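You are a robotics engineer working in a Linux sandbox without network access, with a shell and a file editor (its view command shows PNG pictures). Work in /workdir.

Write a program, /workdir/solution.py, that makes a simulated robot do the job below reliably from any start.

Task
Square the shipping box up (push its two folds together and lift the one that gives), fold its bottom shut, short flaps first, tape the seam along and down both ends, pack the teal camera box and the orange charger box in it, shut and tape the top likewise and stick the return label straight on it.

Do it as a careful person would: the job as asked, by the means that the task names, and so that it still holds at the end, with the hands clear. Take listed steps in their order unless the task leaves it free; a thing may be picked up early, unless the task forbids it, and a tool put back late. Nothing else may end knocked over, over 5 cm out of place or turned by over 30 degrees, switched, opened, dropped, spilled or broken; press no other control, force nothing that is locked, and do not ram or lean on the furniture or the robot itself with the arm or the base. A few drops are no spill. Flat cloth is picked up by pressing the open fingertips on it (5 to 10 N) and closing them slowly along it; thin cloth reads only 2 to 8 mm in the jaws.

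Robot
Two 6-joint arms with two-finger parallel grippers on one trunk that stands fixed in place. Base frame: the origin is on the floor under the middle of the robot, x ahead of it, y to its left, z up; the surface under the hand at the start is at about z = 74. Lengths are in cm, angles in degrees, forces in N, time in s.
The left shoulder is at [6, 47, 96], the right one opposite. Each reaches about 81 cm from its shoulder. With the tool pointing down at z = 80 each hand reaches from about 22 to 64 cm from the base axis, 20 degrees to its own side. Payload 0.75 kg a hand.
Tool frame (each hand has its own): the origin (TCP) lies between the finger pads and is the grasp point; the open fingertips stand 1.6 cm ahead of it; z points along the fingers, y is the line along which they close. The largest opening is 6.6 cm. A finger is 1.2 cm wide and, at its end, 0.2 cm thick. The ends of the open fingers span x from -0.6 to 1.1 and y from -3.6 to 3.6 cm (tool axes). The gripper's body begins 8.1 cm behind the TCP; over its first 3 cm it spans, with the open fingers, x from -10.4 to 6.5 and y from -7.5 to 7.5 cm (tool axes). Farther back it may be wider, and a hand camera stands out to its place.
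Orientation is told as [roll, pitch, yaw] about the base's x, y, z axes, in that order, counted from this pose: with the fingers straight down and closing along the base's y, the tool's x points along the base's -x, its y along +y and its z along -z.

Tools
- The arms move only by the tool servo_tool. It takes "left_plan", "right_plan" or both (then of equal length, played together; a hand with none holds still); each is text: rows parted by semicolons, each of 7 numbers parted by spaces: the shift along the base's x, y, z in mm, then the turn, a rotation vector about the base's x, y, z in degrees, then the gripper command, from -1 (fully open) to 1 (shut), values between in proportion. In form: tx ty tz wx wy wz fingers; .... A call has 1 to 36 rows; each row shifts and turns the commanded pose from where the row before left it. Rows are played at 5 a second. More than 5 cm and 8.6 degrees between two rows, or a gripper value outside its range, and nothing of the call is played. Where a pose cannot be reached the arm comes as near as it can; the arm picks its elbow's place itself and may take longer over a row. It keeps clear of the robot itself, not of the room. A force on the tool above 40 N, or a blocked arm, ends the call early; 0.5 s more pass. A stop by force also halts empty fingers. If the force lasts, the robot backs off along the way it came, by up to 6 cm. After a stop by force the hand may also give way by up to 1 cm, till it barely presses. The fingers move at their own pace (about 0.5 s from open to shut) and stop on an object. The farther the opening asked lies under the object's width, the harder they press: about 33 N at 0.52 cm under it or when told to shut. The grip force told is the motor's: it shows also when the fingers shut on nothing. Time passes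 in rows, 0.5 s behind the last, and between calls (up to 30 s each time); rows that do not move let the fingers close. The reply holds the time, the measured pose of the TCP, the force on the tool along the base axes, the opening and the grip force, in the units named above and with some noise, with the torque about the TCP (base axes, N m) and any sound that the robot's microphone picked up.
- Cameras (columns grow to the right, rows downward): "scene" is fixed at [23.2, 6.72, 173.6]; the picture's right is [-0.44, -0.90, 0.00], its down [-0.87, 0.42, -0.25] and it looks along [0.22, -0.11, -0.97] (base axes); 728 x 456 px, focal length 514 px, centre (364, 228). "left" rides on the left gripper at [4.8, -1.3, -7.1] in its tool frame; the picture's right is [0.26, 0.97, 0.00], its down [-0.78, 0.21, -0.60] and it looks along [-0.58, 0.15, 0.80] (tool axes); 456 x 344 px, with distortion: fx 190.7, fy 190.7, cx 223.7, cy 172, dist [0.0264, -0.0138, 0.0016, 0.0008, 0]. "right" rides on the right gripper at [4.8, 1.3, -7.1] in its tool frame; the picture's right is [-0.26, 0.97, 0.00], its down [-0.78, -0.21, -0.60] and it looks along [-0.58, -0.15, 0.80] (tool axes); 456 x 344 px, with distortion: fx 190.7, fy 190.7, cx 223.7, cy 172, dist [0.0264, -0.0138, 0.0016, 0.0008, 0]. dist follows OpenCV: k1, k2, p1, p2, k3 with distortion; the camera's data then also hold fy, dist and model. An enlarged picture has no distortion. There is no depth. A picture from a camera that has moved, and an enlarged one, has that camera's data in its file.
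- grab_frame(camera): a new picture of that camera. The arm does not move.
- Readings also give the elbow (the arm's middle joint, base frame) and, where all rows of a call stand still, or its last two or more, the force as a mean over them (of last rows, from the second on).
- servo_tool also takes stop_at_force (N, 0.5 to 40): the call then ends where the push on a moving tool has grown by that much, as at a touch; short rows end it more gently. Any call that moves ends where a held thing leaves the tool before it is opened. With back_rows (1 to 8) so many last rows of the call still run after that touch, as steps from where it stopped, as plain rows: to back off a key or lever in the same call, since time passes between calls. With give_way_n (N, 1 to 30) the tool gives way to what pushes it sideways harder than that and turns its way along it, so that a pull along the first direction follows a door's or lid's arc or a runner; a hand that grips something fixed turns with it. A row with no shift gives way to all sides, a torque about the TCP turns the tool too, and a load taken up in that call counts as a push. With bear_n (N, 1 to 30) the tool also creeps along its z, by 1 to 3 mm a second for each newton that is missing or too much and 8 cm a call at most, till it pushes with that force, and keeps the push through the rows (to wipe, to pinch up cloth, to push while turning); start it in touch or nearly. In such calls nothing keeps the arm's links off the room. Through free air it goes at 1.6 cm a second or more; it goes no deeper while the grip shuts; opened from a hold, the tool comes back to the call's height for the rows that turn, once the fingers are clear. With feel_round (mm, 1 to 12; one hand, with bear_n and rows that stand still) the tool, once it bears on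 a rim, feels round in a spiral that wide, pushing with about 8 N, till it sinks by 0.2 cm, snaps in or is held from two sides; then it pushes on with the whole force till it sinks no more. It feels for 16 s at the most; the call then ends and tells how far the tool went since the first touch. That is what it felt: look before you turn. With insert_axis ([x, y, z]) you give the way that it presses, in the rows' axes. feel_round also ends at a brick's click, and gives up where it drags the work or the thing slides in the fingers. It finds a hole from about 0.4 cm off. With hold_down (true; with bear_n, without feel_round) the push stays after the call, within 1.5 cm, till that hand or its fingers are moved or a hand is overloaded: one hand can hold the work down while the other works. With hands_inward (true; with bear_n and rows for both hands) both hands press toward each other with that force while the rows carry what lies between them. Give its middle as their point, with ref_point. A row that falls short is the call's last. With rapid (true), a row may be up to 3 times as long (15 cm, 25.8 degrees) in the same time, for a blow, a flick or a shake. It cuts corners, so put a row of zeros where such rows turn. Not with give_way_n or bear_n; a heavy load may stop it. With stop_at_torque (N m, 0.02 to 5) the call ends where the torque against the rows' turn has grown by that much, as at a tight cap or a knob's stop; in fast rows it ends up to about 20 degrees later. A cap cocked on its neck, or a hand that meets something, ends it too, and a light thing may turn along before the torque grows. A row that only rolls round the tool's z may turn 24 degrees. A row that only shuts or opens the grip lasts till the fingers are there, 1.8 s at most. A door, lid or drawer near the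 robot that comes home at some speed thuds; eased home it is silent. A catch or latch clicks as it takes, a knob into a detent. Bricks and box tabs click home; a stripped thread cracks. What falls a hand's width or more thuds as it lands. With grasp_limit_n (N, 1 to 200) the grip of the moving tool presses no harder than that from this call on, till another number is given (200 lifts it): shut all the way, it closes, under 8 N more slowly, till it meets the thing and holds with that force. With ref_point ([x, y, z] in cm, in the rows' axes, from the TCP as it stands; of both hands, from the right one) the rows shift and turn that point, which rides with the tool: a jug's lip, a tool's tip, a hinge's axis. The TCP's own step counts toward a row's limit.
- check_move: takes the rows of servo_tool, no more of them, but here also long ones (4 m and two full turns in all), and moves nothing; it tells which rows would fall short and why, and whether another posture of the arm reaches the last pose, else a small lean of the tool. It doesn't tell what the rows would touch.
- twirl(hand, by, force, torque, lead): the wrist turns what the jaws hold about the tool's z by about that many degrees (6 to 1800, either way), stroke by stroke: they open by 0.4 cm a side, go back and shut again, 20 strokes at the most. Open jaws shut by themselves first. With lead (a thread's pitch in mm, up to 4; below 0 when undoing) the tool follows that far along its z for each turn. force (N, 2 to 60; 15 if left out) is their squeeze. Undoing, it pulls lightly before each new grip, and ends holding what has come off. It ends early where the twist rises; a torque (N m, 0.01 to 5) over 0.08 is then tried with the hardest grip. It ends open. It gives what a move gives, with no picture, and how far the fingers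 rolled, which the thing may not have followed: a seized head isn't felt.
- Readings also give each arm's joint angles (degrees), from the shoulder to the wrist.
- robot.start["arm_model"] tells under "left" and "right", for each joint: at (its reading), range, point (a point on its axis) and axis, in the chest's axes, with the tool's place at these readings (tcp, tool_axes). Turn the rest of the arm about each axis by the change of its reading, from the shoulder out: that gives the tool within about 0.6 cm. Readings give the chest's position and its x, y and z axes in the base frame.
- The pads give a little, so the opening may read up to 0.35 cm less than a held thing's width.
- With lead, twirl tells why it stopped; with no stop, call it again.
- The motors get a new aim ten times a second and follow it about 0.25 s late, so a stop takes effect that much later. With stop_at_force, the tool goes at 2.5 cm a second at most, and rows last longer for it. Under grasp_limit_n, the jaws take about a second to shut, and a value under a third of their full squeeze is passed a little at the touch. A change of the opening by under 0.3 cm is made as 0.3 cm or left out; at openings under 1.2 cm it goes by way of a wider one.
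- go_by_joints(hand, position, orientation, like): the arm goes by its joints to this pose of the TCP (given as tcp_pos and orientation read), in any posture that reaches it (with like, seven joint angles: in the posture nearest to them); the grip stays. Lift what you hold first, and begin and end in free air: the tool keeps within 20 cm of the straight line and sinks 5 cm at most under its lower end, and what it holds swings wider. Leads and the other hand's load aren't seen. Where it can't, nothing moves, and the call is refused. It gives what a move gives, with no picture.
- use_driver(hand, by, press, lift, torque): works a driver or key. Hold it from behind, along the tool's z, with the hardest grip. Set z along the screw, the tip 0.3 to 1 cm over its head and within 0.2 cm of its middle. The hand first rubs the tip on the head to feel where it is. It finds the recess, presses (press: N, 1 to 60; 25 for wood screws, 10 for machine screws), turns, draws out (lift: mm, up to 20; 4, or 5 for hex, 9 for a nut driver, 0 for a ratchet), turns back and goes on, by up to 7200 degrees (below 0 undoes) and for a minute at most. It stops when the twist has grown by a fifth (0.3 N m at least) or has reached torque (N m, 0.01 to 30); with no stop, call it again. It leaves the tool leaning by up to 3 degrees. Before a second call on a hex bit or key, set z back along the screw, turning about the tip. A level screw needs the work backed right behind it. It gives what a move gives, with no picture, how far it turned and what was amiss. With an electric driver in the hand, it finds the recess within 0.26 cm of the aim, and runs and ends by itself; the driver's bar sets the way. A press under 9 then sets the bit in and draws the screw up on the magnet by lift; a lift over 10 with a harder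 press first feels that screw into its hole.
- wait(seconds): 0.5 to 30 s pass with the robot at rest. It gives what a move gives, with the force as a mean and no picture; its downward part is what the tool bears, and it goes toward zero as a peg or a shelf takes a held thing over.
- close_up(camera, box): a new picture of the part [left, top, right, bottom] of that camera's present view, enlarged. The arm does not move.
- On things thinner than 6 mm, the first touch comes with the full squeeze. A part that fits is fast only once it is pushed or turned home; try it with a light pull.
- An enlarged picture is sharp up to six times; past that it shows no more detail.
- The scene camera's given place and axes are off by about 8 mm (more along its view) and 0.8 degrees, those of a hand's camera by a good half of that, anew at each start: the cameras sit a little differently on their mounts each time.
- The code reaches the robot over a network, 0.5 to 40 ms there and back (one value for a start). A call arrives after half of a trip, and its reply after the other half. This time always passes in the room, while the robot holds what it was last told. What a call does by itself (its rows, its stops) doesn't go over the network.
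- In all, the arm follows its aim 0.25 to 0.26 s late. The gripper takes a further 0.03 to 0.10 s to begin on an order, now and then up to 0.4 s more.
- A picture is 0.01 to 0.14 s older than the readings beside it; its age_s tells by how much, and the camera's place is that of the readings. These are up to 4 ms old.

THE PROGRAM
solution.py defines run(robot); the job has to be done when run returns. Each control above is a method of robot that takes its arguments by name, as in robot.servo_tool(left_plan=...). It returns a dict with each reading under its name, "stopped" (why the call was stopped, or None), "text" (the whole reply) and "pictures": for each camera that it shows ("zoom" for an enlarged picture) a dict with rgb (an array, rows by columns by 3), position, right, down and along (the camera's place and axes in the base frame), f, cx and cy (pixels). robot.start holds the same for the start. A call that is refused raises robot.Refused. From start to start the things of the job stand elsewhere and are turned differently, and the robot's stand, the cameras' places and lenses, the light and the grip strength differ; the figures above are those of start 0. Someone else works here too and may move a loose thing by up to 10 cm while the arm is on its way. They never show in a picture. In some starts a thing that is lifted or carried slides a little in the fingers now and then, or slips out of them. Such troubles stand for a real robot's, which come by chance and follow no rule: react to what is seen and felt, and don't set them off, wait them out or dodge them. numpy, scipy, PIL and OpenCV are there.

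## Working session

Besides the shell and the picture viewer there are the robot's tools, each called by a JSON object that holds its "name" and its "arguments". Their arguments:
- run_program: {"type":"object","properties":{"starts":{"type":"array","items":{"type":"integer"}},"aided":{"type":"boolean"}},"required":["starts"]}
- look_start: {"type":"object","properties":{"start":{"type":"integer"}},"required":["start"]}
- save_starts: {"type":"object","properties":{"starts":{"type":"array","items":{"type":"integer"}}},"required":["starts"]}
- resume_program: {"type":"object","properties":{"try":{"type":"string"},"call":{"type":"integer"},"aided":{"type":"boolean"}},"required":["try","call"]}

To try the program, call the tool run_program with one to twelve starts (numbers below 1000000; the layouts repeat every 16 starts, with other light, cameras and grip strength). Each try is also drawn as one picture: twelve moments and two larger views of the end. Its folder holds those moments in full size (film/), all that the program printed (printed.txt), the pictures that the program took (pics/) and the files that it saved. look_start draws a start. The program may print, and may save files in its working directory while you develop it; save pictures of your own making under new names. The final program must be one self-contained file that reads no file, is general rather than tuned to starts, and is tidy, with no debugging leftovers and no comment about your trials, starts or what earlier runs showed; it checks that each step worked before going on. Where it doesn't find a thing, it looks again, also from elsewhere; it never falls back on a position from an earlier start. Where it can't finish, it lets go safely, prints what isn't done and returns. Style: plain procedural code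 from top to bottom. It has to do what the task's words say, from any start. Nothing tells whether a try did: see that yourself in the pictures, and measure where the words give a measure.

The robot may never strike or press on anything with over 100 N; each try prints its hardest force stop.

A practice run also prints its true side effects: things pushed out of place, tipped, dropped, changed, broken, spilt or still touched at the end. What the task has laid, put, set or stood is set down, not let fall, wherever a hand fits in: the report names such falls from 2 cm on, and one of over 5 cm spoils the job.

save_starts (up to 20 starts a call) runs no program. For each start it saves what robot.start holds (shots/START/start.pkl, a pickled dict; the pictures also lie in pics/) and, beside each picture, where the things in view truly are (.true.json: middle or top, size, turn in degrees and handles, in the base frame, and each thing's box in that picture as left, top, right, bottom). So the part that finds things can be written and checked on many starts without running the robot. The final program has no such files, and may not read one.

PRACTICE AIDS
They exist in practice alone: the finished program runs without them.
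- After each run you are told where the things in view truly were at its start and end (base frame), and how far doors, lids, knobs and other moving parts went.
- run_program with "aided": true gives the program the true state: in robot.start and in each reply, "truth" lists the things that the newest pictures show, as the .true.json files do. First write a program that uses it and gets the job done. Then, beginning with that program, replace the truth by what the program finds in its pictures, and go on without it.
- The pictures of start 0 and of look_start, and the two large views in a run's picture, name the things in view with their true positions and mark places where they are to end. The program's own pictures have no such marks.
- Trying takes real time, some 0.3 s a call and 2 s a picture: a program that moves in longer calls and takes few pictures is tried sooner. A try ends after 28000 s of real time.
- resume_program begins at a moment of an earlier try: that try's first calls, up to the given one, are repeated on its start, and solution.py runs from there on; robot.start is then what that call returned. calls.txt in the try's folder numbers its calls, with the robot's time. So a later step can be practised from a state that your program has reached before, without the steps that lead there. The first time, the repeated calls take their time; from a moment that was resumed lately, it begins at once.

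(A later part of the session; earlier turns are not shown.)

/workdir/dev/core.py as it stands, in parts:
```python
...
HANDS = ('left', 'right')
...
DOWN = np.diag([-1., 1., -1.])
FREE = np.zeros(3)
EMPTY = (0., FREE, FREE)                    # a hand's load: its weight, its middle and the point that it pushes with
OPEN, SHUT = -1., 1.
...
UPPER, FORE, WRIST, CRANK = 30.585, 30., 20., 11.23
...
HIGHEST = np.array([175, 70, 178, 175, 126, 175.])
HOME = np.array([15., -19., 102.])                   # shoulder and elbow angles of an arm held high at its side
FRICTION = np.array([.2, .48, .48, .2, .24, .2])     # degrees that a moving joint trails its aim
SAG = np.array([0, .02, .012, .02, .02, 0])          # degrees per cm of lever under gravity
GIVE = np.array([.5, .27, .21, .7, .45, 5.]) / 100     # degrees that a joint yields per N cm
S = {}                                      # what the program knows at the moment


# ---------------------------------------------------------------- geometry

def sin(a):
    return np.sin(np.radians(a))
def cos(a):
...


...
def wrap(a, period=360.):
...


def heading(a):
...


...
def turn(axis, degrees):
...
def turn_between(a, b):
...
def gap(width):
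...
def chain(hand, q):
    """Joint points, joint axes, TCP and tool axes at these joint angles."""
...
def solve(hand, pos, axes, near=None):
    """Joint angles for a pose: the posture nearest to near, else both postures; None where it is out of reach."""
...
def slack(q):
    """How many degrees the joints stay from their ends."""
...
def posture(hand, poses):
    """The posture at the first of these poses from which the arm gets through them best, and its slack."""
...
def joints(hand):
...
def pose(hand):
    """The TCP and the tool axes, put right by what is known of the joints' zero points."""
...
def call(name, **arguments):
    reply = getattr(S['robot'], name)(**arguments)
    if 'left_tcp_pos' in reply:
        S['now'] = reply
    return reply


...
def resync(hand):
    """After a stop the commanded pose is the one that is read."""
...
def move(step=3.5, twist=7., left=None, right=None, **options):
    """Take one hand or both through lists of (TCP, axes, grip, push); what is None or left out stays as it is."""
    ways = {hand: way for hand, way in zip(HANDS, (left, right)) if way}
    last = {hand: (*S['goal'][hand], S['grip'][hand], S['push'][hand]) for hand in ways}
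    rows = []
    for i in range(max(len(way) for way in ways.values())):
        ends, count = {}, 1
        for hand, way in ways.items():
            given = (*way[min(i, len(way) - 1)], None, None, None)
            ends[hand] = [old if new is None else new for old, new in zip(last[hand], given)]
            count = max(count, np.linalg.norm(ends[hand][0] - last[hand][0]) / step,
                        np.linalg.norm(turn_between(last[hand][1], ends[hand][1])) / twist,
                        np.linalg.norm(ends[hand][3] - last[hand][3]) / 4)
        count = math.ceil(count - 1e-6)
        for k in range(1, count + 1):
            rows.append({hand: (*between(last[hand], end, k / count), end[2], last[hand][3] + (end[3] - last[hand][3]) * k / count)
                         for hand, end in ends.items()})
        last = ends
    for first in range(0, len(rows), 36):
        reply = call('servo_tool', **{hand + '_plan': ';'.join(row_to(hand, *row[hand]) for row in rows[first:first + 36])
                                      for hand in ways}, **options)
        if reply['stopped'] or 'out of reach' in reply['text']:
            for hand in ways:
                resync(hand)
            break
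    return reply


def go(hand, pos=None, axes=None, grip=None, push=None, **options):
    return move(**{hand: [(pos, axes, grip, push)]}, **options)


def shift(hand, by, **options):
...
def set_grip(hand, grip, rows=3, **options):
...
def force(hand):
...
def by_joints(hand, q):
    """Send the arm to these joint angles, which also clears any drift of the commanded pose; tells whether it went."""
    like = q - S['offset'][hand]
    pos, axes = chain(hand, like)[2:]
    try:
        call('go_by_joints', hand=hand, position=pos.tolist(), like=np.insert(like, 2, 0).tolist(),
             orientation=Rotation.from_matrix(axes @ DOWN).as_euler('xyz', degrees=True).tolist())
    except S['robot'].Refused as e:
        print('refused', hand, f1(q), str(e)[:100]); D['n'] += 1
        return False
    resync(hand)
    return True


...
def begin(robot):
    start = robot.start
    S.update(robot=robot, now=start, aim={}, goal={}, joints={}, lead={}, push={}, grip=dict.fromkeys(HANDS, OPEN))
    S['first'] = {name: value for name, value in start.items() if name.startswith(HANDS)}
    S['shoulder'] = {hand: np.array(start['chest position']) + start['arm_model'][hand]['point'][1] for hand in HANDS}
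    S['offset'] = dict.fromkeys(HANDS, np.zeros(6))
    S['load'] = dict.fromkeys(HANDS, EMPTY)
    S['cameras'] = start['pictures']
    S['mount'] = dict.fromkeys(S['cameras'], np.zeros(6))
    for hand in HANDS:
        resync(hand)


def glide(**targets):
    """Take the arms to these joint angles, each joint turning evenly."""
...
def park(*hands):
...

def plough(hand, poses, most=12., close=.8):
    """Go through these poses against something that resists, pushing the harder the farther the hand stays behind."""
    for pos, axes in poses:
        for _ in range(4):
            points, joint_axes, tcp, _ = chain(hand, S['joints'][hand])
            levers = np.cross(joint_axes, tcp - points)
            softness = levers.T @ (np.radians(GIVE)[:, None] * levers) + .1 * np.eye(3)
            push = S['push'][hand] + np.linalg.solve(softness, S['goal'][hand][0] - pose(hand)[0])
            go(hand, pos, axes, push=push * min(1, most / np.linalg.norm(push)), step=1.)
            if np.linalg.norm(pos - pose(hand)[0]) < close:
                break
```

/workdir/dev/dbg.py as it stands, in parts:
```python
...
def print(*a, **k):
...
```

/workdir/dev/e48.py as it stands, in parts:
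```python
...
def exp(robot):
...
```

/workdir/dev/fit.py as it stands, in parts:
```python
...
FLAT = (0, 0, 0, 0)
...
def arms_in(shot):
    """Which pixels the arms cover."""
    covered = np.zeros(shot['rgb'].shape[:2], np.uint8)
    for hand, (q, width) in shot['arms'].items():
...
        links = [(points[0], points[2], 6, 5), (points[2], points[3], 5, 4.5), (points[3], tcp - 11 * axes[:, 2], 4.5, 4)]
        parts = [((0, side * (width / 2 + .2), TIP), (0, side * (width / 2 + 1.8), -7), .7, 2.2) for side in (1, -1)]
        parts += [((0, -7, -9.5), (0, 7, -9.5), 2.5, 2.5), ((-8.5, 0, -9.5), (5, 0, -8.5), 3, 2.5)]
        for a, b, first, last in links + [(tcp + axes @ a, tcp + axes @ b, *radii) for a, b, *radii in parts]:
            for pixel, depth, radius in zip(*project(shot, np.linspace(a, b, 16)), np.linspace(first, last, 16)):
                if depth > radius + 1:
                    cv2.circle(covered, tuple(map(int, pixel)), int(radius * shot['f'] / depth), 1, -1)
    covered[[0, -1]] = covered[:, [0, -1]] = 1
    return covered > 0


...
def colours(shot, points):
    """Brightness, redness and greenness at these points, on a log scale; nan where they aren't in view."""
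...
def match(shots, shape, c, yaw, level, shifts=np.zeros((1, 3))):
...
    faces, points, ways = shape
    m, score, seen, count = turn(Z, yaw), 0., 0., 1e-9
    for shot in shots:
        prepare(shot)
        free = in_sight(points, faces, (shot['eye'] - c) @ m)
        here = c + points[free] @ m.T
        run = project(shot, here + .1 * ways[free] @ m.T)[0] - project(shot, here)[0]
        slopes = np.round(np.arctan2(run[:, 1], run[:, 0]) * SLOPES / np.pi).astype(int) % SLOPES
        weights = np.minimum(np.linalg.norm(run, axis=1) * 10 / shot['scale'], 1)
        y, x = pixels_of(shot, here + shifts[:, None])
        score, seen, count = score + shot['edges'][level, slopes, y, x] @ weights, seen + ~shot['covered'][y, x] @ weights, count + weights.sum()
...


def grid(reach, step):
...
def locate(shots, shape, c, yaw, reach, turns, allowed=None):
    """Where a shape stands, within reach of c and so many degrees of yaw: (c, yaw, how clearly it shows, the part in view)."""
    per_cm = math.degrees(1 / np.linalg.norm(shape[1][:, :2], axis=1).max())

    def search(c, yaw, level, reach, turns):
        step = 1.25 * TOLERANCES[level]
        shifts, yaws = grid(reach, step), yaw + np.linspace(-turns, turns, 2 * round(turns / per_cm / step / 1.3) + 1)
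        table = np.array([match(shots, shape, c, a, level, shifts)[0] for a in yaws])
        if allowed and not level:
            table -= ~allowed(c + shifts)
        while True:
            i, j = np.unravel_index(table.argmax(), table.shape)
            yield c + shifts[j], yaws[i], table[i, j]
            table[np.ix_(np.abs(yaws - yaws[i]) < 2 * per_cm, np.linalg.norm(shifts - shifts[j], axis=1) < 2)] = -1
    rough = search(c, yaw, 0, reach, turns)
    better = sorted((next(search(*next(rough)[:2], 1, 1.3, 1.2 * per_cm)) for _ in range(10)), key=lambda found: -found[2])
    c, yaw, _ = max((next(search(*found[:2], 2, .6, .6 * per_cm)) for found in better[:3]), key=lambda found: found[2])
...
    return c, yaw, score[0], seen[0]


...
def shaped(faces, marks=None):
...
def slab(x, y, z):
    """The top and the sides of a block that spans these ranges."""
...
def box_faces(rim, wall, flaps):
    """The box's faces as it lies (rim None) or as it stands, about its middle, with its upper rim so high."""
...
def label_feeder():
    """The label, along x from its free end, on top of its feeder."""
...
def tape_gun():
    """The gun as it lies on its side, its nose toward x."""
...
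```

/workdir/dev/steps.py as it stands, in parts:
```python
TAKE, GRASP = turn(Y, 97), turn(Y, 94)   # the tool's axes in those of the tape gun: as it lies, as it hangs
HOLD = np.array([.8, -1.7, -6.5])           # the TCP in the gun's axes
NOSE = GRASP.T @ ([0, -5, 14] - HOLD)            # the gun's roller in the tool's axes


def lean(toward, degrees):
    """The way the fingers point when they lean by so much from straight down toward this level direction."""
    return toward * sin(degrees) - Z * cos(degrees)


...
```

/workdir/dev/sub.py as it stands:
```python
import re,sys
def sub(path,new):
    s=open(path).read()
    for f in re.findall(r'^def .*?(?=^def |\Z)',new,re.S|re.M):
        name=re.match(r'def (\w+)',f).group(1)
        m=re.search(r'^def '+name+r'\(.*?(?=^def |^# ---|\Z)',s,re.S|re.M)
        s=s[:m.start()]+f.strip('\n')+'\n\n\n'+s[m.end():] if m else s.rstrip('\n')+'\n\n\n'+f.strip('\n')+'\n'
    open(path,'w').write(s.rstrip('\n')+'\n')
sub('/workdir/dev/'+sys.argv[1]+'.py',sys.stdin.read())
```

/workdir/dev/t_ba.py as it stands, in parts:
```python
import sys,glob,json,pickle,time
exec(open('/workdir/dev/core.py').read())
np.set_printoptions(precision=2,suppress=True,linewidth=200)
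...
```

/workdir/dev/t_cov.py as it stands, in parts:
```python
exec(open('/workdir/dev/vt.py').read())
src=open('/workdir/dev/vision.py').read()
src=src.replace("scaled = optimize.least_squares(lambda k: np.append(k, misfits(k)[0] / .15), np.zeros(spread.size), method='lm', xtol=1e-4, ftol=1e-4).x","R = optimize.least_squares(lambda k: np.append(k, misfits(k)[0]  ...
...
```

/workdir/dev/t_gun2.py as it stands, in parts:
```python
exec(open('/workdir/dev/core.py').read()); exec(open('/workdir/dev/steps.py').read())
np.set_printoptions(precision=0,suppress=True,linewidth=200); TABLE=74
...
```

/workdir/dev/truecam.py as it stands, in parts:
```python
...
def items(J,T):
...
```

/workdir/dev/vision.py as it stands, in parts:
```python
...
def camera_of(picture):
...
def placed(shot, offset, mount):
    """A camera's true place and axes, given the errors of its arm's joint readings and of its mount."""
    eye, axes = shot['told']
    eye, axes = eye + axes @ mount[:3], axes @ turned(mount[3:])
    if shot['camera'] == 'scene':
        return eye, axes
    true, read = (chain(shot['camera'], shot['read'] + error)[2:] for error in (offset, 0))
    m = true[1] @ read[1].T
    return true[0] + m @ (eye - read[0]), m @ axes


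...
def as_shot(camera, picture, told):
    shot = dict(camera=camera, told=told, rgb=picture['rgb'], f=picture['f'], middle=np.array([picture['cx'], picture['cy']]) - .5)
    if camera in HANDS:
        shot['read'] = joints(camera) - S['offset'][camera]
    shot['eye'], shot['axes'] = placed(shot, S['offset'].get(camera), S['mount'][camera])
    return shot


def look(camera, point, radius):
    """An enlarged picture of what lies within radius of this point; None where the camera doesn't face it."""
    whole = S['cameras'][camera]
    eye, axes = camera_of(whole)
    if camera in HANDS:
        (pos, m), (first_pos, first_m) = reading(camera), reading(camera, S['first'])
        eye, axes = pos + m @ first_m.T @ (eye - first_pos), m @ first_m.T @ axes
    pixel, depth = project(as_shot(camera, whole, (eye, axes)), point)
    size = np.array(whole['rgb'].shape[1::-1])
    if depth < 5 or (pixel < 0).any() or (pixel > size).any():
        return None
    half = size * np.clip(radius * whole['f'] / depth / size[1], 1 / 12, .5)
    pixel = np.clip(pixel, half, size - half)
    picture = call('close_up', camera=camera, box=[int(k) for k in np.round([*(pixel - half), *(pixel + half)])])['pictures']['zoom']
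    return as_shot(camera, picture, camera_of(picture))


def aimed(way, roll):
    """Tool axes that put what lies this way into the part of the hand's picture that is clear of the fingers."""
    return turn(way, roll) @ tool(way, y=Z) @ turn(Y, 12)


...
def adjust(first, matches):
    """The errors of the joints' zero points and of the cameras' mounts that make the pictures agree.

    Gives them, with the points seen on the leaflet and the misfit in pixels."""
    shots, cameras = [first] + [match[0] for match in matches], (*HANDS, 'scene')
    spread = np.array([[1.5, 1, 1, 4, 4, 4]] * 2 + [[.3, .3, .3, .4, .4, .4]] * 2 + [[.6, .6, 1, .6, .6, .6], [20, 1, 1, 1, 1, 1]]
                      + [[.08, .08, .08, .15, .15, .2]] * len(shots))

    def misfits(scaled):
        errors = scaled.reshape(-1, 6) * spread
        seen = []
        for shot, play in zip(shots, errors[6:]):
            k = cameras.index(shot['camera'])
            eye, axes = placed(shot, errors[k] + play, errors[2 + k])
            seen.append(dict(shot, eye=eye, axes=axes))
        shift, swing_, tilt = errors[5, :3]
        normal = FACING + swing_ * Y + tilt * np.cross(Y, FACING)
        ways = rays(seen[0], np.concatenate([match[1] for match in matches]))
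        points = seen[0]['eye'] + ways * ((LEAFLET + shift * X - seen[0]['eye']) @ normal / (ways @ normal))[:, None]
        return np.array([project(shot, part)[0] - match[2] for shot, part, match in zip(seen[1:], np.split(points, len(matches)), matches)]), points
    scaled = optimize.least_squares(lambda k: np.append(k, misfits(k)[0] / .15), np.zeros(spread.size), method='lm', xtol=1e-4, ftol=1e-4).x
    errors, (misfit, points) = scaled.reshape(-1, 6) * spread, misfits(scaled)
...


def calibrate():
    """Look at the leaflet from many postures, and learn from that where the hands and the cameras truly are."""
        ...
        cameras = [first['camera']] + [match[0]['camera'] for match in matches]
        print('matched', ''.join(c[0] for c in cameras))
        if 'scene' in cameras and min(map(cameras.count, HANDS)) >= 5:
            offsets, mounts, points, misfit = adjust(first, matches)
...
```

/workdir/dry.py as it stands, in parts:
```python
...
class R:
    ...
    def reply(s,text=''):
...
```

```bash
cd /workdir && cp dev/steps.py dev/steps_old.py && python3 - <<'E'
import re
s=open('dev/core.py').read()
s=s[:s.index("def plough(")].rstrip()+'\n'
s=s.replace("S = {}                                      # what the program knows at the moment\n",'''S = {}                                      # what the program knows at the moment


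class Amiss(Exception):
    """A step has not done what it should."""
''')
s=s.replace("HOME = np.array([15., -19., 102.])                   # shoulder and elbow angles of an arm held high at its side\n",
"HOME = np.array([15., -19., 102.])                   # shoulder and elbow angles of an arm held high at its side\nINWARD = np.array([48., -24., 100.])                 # and of one held high toward the middle\n")
s=s.replace("""        S['now'] = reply
    return reply""","""        S['now'] = reply
        S['heard'] += str(reply.get('heard') or '')
    return reply""")
s=s.replace("""            for hand in ways:
                resync(hand)
            break
    return reply""","""            for hand in ways:
                resync(hand)
            if reply['stopped']:
                raise Amiss(reply['stopped'])
            break""")
s=s.replace("    return move(","    move(")
s=s.replace("S.update(robot=robot, now=start, aim={}","S.update(robot=robot, now=start, heard='', held=None, aim={}")
open('dev/core.py','w').write(s)
s=open('dev/vision.py').read()
s=s.replace("shot['read'] + error","shot['arms'][shot['camera']][0] + error")
s=s.replace("""    if camera in HANDS:
        shot['read'] = joints(camera) - S['offset'][camera]
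""","""    shot['arms'] = {hand: (joints(hand) - S['offset'][hand], S['now'][hand + '_width']) for hand in HANDS}
""")
s=s.replace("    return as_shot(camera, picture, camera_of(picture))","    return dict(as_shot(camera, picture, camera_of(picture)), scale=picture['f'] / depth)")
s=s.replace("def aimed(way, roll):","def aimed(way, roll, aside=12):").replace("@ turn(Y, 12)","@ turn(Y, aside)")
s=s.replace("""                return True
    return False""","""                return [dict(shot, **dict(zip(('eye', 'axes'), placed(shot, offsets.get(shot['camera']), mounts[shot['camera']]))))
                        for shot in shots if shot]
    raise Amiss('the leaflet cannot be made out')""")
s=s.replace("        print('matched', ''.join(c[0] for c in cameras))\n","")
s=re.sub(r"            print\('misfit.*\n","",s)
s=s.replace("[[.3, .3, .3, .4, .4, .4]] * 2 + [[.6, .6, 1, .6, .6, .6]","[[.3, .3, .7, .4, .4, .4]] * 2 + [[.6, .6, 1.4, .6, .6, .6]").replace("misfits(k)[0] / .15","misfits(k)[0] / .08")
open('dev/vision.py','w').write(s)
s=open('dev/fit.py').read()
s=s.replace("points, _, tcp, axes = chain(hand, q)","points, _, tcp, axes = chain(hand, q + S['offset'][hand])")
s=s.replace("    return score / (.75 * seen + .25 * count), seen / count\n","    return score / (.75 * seen + .25 * count), seen / count, score - .05 * seen\n")
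s=s.replace("score, seen = match(shots, shape, c, yaw, 2)","score, seen, _ = match(shots, shape, c, yaw, 2)")
s=s.replace('''"""How well a shape, standing at c with this yaw, meets the pictures' edges at each shift, and how much of it is in view."""''','''"""How well a shape at c with this yaw meets the pictures' edges at each shift: the mean, the part in view and the sum."""''')
s=s[:s.index("def table_edge(")].rstrip()+'\n'
open('dev/fit.py','w').write(s)
E
python3 dev/sub.py core <<'E'
def touch(hand, way=-Z, reach=4., step=.25):
    """Feel along this way in short steps till the hand is held up; gives the TCP there."""
    behind, borne = [], []
    for _ in range(int(reach / step)):
        shift(hand, step * way)
        behind.append((S['goal'][hand][0] - pose(hand)[0]) @ way)
        borne.append(-force(hand) @ way)
        if borne[-1] > 20 or (behind[-1] - min(behind) > .25 and borne[-1] > max(min(borne) + 4, 10)):
            shift(hand, -way * behind[-1])
            return S['goal'][hand][0]
    raise Amiss('the hand met nothing')

def by_joints(hand, q):
    """Send the arm to these joint angles, which also clears any drift of the commanded pose; tells whether it went."""
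    like = q - S['offset'][hand]
    pos, axes = chain(hand, like)[2:]
    try:
        call('go_by_joints', hand=hand, position=pos.tolist(), like=np.insert(like, 2, 0).tolist(),
             orientation=Rotation.from_matrix(axes @ DOWN).as_euler('xyz', degrees=True).tolist())
    except S['robot'].Refused:
        return False
    resync(hand)
    return True

def swing(hand, q):
    """At the high place, turn the wrist to these angles; a flip is made by the joints, with the wrist nearly straight."""
    twist, bend, roll = S['joints'][hand][3:]
    if bend * q[4] < 0 or abs(twist - q[3]) > 100:
        zero = S['offset'][hand][4]
        glide(**{hand: np.append(HOME, (twist, zero + math.copysign(15, bend), roll))})
        any(by_joints(hand, np.append(HOME, (q[3], zero + math.copysign(bent, q[4]), q[5]))) for bent in (12, 6, 20))
    glide(**{hand: np.append(HOME, q[3:])})
    (pos, axes), goal = pose(hand), S['goal'][hand]
    if np.linalg.norm((pos - goal[0]) * [1, 1, .45]) > .7 or np.linalg.norm(turn_between(axes, goal[1])) > 1.8:
        by_joints(hand, np.append(HOME, q[3:]))

def ready(**ways):
    """By way of the high place at their sides, bring hands to the first of these poses, in the posture that suits the rest."""
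    postures = {hand: posture(hand, way)[0] for hand, way in ways.items()}
    if any(q is None for q in postures.values()):
        raise Amiss('it is out of reach')
    park(*ways)
    for hand, q in postures.items():
        swing(hand, q)
    glide(**postures)

def pinch(hand, least, most, what):
    """Shut the fingers, and see that they hold something between so thin and so thick."""
    set_grip(hand, SHUT, 5)
    if not least < S['now'][hand + '_width'] < most:
        raise Amiss('the fingers missed ' + what)

def let_go():
    """Set down what is held, draw both hands back and up from the work, and park them."""
    for hand in HANDS:
        if np.abs(S['joints'][hand][:3] - HOME).max() > 1:
            if S['held'] == hand and S['now'][hand + '_width'] > 1:
                go(hand, push=FREE)
                touch(hand, reach=30, step=.7)
            pos, axes = pose(hand)
            width = S['now'][hand + '_width']
            back = pos - 5 * axes[:, 2] + 2 * Z
            move(**{hand: [(pos, axes, gap(min(width + 1.5, 6.6)) if width > .1 else None, FREE)] * 3 + [(back,), (back + 6 * Z,)]}, step=1.5)
    S['held'], S['load'] = None, dict.fromkeys(HANDS, EMPTY)
    park(*HANDS)
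E
python3 dev/sub.py vision <<'E'
def peer(hand, point, vantage=HOME):
    """From high up, turn a hand's camera toward this point."""
    park(hand)
    now = S['joints'][hand]
    wrist = chain(hand, np.append(vantage, now[3:]))[0][3]
    choices = [q for roll in range(0, 360, 20) for axes in [aimed(point - wrist, roll, 4)]
               for q in solve(hand, wrist + WRIST * axes[:, 2], axes) if slack(q) > 8]
    q = min(choices, key=lambda q: np.abs(q - now).sum() + 100 * (q[4] * now[4] < 0 or abs(q[3] - now[3]) > 100))
    swing(hand, q)
    glide(**{hand: q})
E
cat > dev/see.py <<'E'
BOX, TEAL, ORANGE, LABEL, GUN = 'shipping box', 'teal camera box', 'orange charger box', 'return label', 'tape gun'
CAMERAS = ('scene', *HANDS)
SIZES = {TEAL: (11.5, 5, 4.2), ORANGE: (9, 5, 3.4)}
RADIUS = {BOX: 22, TEAL: 13, ORANGE: 13, LABEL: 14, GUN: 20}


# ---------------------------------------------------------------- where the things are

def shape_of(name):
    if name == BOX:
        return shaped(box_faces(**S['box']))
    if name in SIZES:
        length, width, height = S['size'][name]
        return shaped(slab((-length / 2, length / 2), (-width / 2, width / 2), (0, height)))
    return label_feeder() if name == LABEL else tape_gun()


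def frame(name=BOX):
    """A thing's place on the table, its own level x axis, and the level axis to the right of that."""
    c, yaw = S['at'][name]
    return c, heading(yaw), heading(yaw - 90)


def apart(points, name):
    """How far these points are from a thing's footprint."""
    c, u, v = frame(name)
    middle, half = (1.25, (7, 6)) if name == LABEL else (0, np.array(S['size'][name][:2]) / 2)
    return np.linalg.norm(np.maximum(np.abs((points - c - middle * u) @ np.column_stack([u, v])) - half, 0), axis=-1)


def table_shade(shot):
    if 'shade' not in shot:
        seen = colours(shot, np.array([44, 0, S['table']]) + grid(45, 1.5))
        wood = seen[np.abs(seen[:, 1] - .4) < .2]
        shot['shade'] = np.median(wood, axis=0) if len(wood) else np.array([5, .38, 0])
    return shot['shade']


def coloured(name, shots):
    """A test that tells at which places the top of a small box would show its colour, or the white of glare."""
    def test(places):
        tops = places[:, None] + grid(1.4, 1.4) + S['size'][name][2] * Z
        votes = np.zeros(len(places), bool)
        for shot in shots:
            light, red, _ = np.moveaxis(colours(shot, tops) - table_shade(shot), -1, 0)
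            votes |= (red < -.4 if name == TEAL else (red > .15) | (red > -.45) & (light > .2)).sum(1) >= 3
        others = [other for other in (LABEL, TEAL, ORANGE) if other != name and other in S['found']]
        return votes & np.all([places[:, 0] < S['foot'](places[:, 1])] + [apart(places, other) > 1.5 for other in others], axis=0)
    return test


def read_box(shots, c, yaw):
    """The angles of the box's walls and flaps that suit the pictures best."""
    box = S['box']

    def fit(part, **changed):
        faces = box_faces(**{**box, **changed})
        return sum(match(shots, shaped(faces, faces[part]), c, yaw, level)[2][0] for level in (1, 2))
    near = np.arange(-12, 12.1, 1.5) + box['wall']
    box['wall'] = max(near[near > 2], key=lambda a: fit(slice(None), wall=a))
    for k in (0, 2, 1, 3) if box['rim'] else (2,):
        def bent(a):
            return fit(slice(4 + k, 5 + k), flaps=(*box['flaps'][:k], a, *box['flaps'][k + 1:]))
        if k % 2 == 0 or min(box['flaps'][::2]) < 70:
            box['flaps'] = (*box['flaps'][:k], max(range(-111, 150 if k % 2 else 105, 3), key=bent), *box['flaps'][k + 1:])


def find(name, shots, reach, turns, angles=False):
    """Look for a thing in these pictures, near where it should be; tells whether it shows clearly."""
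    before = dict(S['box'])
    for wall in (before['wall'], 5, 30, 60, 90) if angles and not before['rim'] else (before['wall'],):
        S['box'] = dict(before, wall=wall)
        c, yaw, clear, seen = locate(shots, shape_of(name), *S['at'][name], reach, turns, coloured(name, shots) if name in SIZES else None)
        for _ in range(2 * angles):
            read_box(shots, c, yaw)
            c, yaw, clear, seen = locate(shots, shape_of(name), c, yaw, 1, 2)
        if clear > (.17 if name == BOX else .22) and seen * len(shots) > .55:
            S['at'][name] = c, yaw
            S['found'].add(name)
            return True
    S['box'] = before
    return False


def views(point, radius, cameras, free):
    """Ever more pictures of a place: by these cameras, by the others, then by the free hands from other places."""
    shots = []
    for k, group in enumerate((cameras, [camera for camera in CAMERAS if camera not in cameras], ('scene', *free), ('scene', *free))):
        for hand in free * (k > 1):
            peer(hand, point, (HOME, INWARD)[k - 2])
        if set(group) & set(free):
            call('wait', seconds=.5)
        shots += filter(None, [look(camera, point, radius + 4 * k) for camera in group])
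        if group and shots:
            yield shots


def see(name, cameras=('scene',), free=(), reach=11.5, turns=25, angles=False):
    """Find a thing anew; those of the cameras that ride on free hands are first turned toward it."""
    point = S['at'][name][0] + Z * ((S['box']['rim'] or S['box']['wall'] / 12) * .8 if name == BOX else 4)
    if name == BOX and not S['box']['rim']:
        point = point - 8 * frame()[1] * cos(S['box']['wall'])
    for hand in free:
        if hand in cameras:
            peer(hand, point)
    if not any(find(name, shots, reach, turns, angles) for shots in views(point, RADIUS[name], cameras, free)):
        raise Amiss('the %s is not to be seen' % name)
    return frame(name)


def see_box(free=HANDS, cameras=CAMERAS, **expected):
    """Find the box and how its walls and flaps stand, beginning from what is expected."""
    S['box'].update(expected)
    return see(BOX, cameras, free, angles=True)


def still_there(name, *cameras):
    """Make sure that a thing has not been moved while the arms were on their way."""
    c, yaw = S['at'][name]
    see(name, cameras or ('scene',), turns=90 if name in SIZES else 25)
    if np.linalg.norm(S['at'][name][0] - c) > (1.2 if name == BOX else .7) or abs(wrap(S['at'][name][1] - yaw, 180)) > 5:
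        raise Amiss('the %s has been moved' % name)


def table_edge(shots, c, out):
    """How far along this direction from the base axis the table's edge lies, as seen from c on."""
    offsets = np.arange(2, 45, .3)
    points = c + offsets[:, None, None] * out + np.arange(-20, 20.1)[:, None] * np.cross(out, Z)
    woody = [np.exp(-(((colours(shot, points) - table_shade(shot)) / [.7, .14, .1]) ** 2).sum(-1)) for shot in shots]
    step = np.nansum([wood[:-4] - wood[4:] for wood in woody], axis=(0, 2))
    if step.max() < 10:
        raise Amiss("the table's edge is not to be seen")
    return c @ out + offsets[step.argmax() + 2]


def survey():
    """Learn the cameras' and the arms' errors, and find the table, the flat box, the small boxes and the label."""
    earlier = calibrate()
    plane = np.linalg.lstsq(S['leaflet'] * [0, 1, 1] + X, S['leaflet'][:, 0], rcond=None)[0]
    S.update(table=74., found=set(), size=dict(SIZES), box=dict(rim=None, wall=3.2, flaps=FLAT),
             foot=np.poly1d([plane[1], plane[0] + 74 * plane[2]]))
    left, middle = np.array([46, 18, 74.]), np.array([45, -11, 74.])
    S['at'] = {BOX: (middle, 90), LABEL: (left + 12 * X, 0), TEAL: (left - 5 * X, 0), ORANGE: (left - 7 * X, 0),
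               GUN: (np.array([47, -51, 74.]), 10)}
    peer('left', left)
    peer('right', middle)
    call('wait', seconds=.5)
    shots = list(filter(None, [look(*view) for view in (('scene', left, 27), ('left', left, 29), ('scene', middle, 27), ('right', middle, 29))]))
    for name, reach, turns in ((BOX, 18, 35), (LABEL, 20, 40), (TEAL, 24, 90), (ORANGE, 24, 90)):
        if not find(name, shots, reach, turns):
            see(name, CAMERAS, HANDS, reach, turns)
    S['near'], S['far left'] = -table_edge(shots, np.array([40, 0, 74.]), -X), table_edge(shots, left + 6 * X, Y)
    nudges = (grid(.45, .15)[:, None] + np.arange(-1.3, 1.31, .1)[:, None] * Z).reshape(-1, 3)
    best = {name: nudges[match(shots + earlier, shape_of(name), *S['at'][name], 2, nudges)[2].argmax()] for name in S['found']}
    S['table'] += np.median([nudge[2] for nudge in best.values()])
    for name, (c, yaw) in S['at'].items():
        S['at'][name] = np.append((c + best.get(name, 0))[:2], S['table']), yaw
E
python3 - <<'E'
import re
s=open('/workdir/dev/steps.py').read()
# strip the debugging calls
dbg=r"(?:show\([^()]*\)|snap\(\)|tr\(\)|mark\([^()]*\)|lab\(\)|gun_in_hand\(\)|S\['gun_side'\] = 1|print\(truth\(\)\.get\(name\)\))"
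s=re.sub(r"; "+dbg,"",s)
s=re.sub(r"(?m)^\s+"+dbg+r"\n","",s)
s=re.sub(r"; (print|peek)\(.*","",s)
s=re.sub(r"(?m)^\s+for hand in HANDS: print.*\n","",s)
s=s.replace("TABLE","S['table']")
s=s[s.index("def lean("):]
s='''TAKE, GRASP = turn(Y, 97), turn(Y, 94)      # the tool's axes in those of the tape gun: as it lies, as it hangs
HOLD = np.array([.8, -1.7, -6.5])           # the TCP in the gun's axes
NOSE = GRASP.T @ ([0, -5, 14] - HOLD)       # the gun's roller in the tool's axes
ON_FLAPS, UPRIGHT = 18.1, 10.3              # the height of the box's upper rim as it stands on its open flaps, and upright
CLEAR = 21.                                 # the box is worked on to the right of this y


'''+s
open('/workdir/dev/steps.py','w').write(s)
E
grep -nE "show|snap\(|mark|peek|print" dev/steps.py
```

```text
(no output)
```

```bash
cd /workdir; ls; ls dev; wc -l dev/*.py
```

```text
build.py
crop
dev
dry.py
l
m
mont.py
pics
runs
shots
solution.py
start0
core.py
dbg.py
e1.py
e10.py
e11.py
e12.py
e13.py
e14.py
e15.py
e16.py
e17.py
e18.py
e19.py
e2.py
e20.py
e21.py
e22.py
e23.py
e24.py
e25.py
e26.py
e27.py
e28.py
e29.py
e3.py
e30.py
e31.py
e32.py
e33.py
e34.py
e35.py
e36.py
e37.py
e38.py
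e39.py
e4.py
e40.py
e41.py
e42.py
e43.py
e44.py
e45.py
e46.py
e47.py
e48.py
e5.py
e6.py
e7.py
e8.py
e9.py
fit.py
gunlib.py
lib0.py
ov.py
see.py
steps.py
steps_old.py
stub.py
sub.py
t_ba.py
t_ba2.py
t_ba3.py
t_cal.py
t_cal2.py
t_cal3.py
t_cov.py
t_design.py
t_design2.py
t_edge.py
t_fit.py
t_fk.py
t_flat.py
t_gun.py
t_gun2.py
t_gun3.py
t_gun4.py
t_gun5.py
t_gun6.py
t_gunfit.py
t_lay.py
t_pl.py
t_reach.py
t_roll.py
t_stiff.py
t_things.py
t_tilt.py
t_top.py
t_z.py
truecam.py
vision.py
vt.py
   362 dev/core.py
   120 dev/dbg.py
    17 dev/e1.py
    15 dev/e10.py
    26 dev/e11.py
    18 dev/e12.py
    35 dev/e13.py
    10 dev/e14.py
    50 dev/e15.py
    17 dev/e16.py
    11 dev/e17.py
    20 dev/e18.py
     9 dev/e19.py
    15 dev/e2.py
     6 dev/e20.py
     4 dev/e21.py
    16 dev/e22.py
     4 dev/e23.py
     4 dev/e24.py
    17 dev/e25.py
    39 dev/e26.py
     7 dev/e27.py
     5 dev/e28.py
    18 dev/e29.py
    24 dev/e3.py
     8 dev/e30.py
    17 dev/e31.py
    10 dev/e32.py
    12 dev/e33.py
     5 dev/e34.py
    13 dev/e35.py
     9 dev/e36.py
    11 dev/e37.py
    13 dev/e38.py
    18 dev/e39.py
    15 dev/e4.py
    22 dev/e40.py
    14 dev/e41.py
    14 dev/e42.py
    19 dev/e43.py
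    11 dev/e44.py
    20 dev/e45.py
    12 dev/e46.py
    20 dev/e47.py
    11 dev/e48.py
    18 dev/e5.py
    17 dev/e6.py
    19 dev/e7.py
    21 dev/e8.py
    19 dev/e9.py
   179 dev/fit.py
    18 dev/gunlib.py
   187 dev/lib0.py
    15 dev/ov.py
   157 dev/see.py
   465 dev/steps.py
   467 dev/steps_old.py
    38 dev/stub.py
     9 dev/sub.py
    82 dev/t_ba.py
    23 dev/t_ba2.py
    17 dev/t_ba3.py
    73 dev/t_cal.py
    19 dev/t_cal2.py
    21 dev/t_cal3.py
    15 dev/t_cov.py
    39 dev/t_design.py
    31 dev/t_design2.py
    18 dev/t_edge.py
    20 dev/t_fit.py
     8 dev/t_fk.py
    10 dev/t_flat.py
    33 dev/t_gun.py
    30 dev/t_gun2.py
    19 dev/t_gun3.py
    22 dev/t_gun4.py
    18 dev/t_gun5.py
    23 dev/t_gun6.py
    32 dev/t_gunfit.py
    22 dev/t_lay.py
    11 dev/t_pl.py
    28 dev/t_reach.py
    10 dev/t_roll.py
    11 dev/t_stiff.py
    18 dev/t_things.py
    12 dev/t_tilt.py
    13 dev/t_top.py
    13 dev/t_z.py
    33 dev/truecam.py
   185 dev/vision.py
    23 dev/vt.py
  3704 total
```

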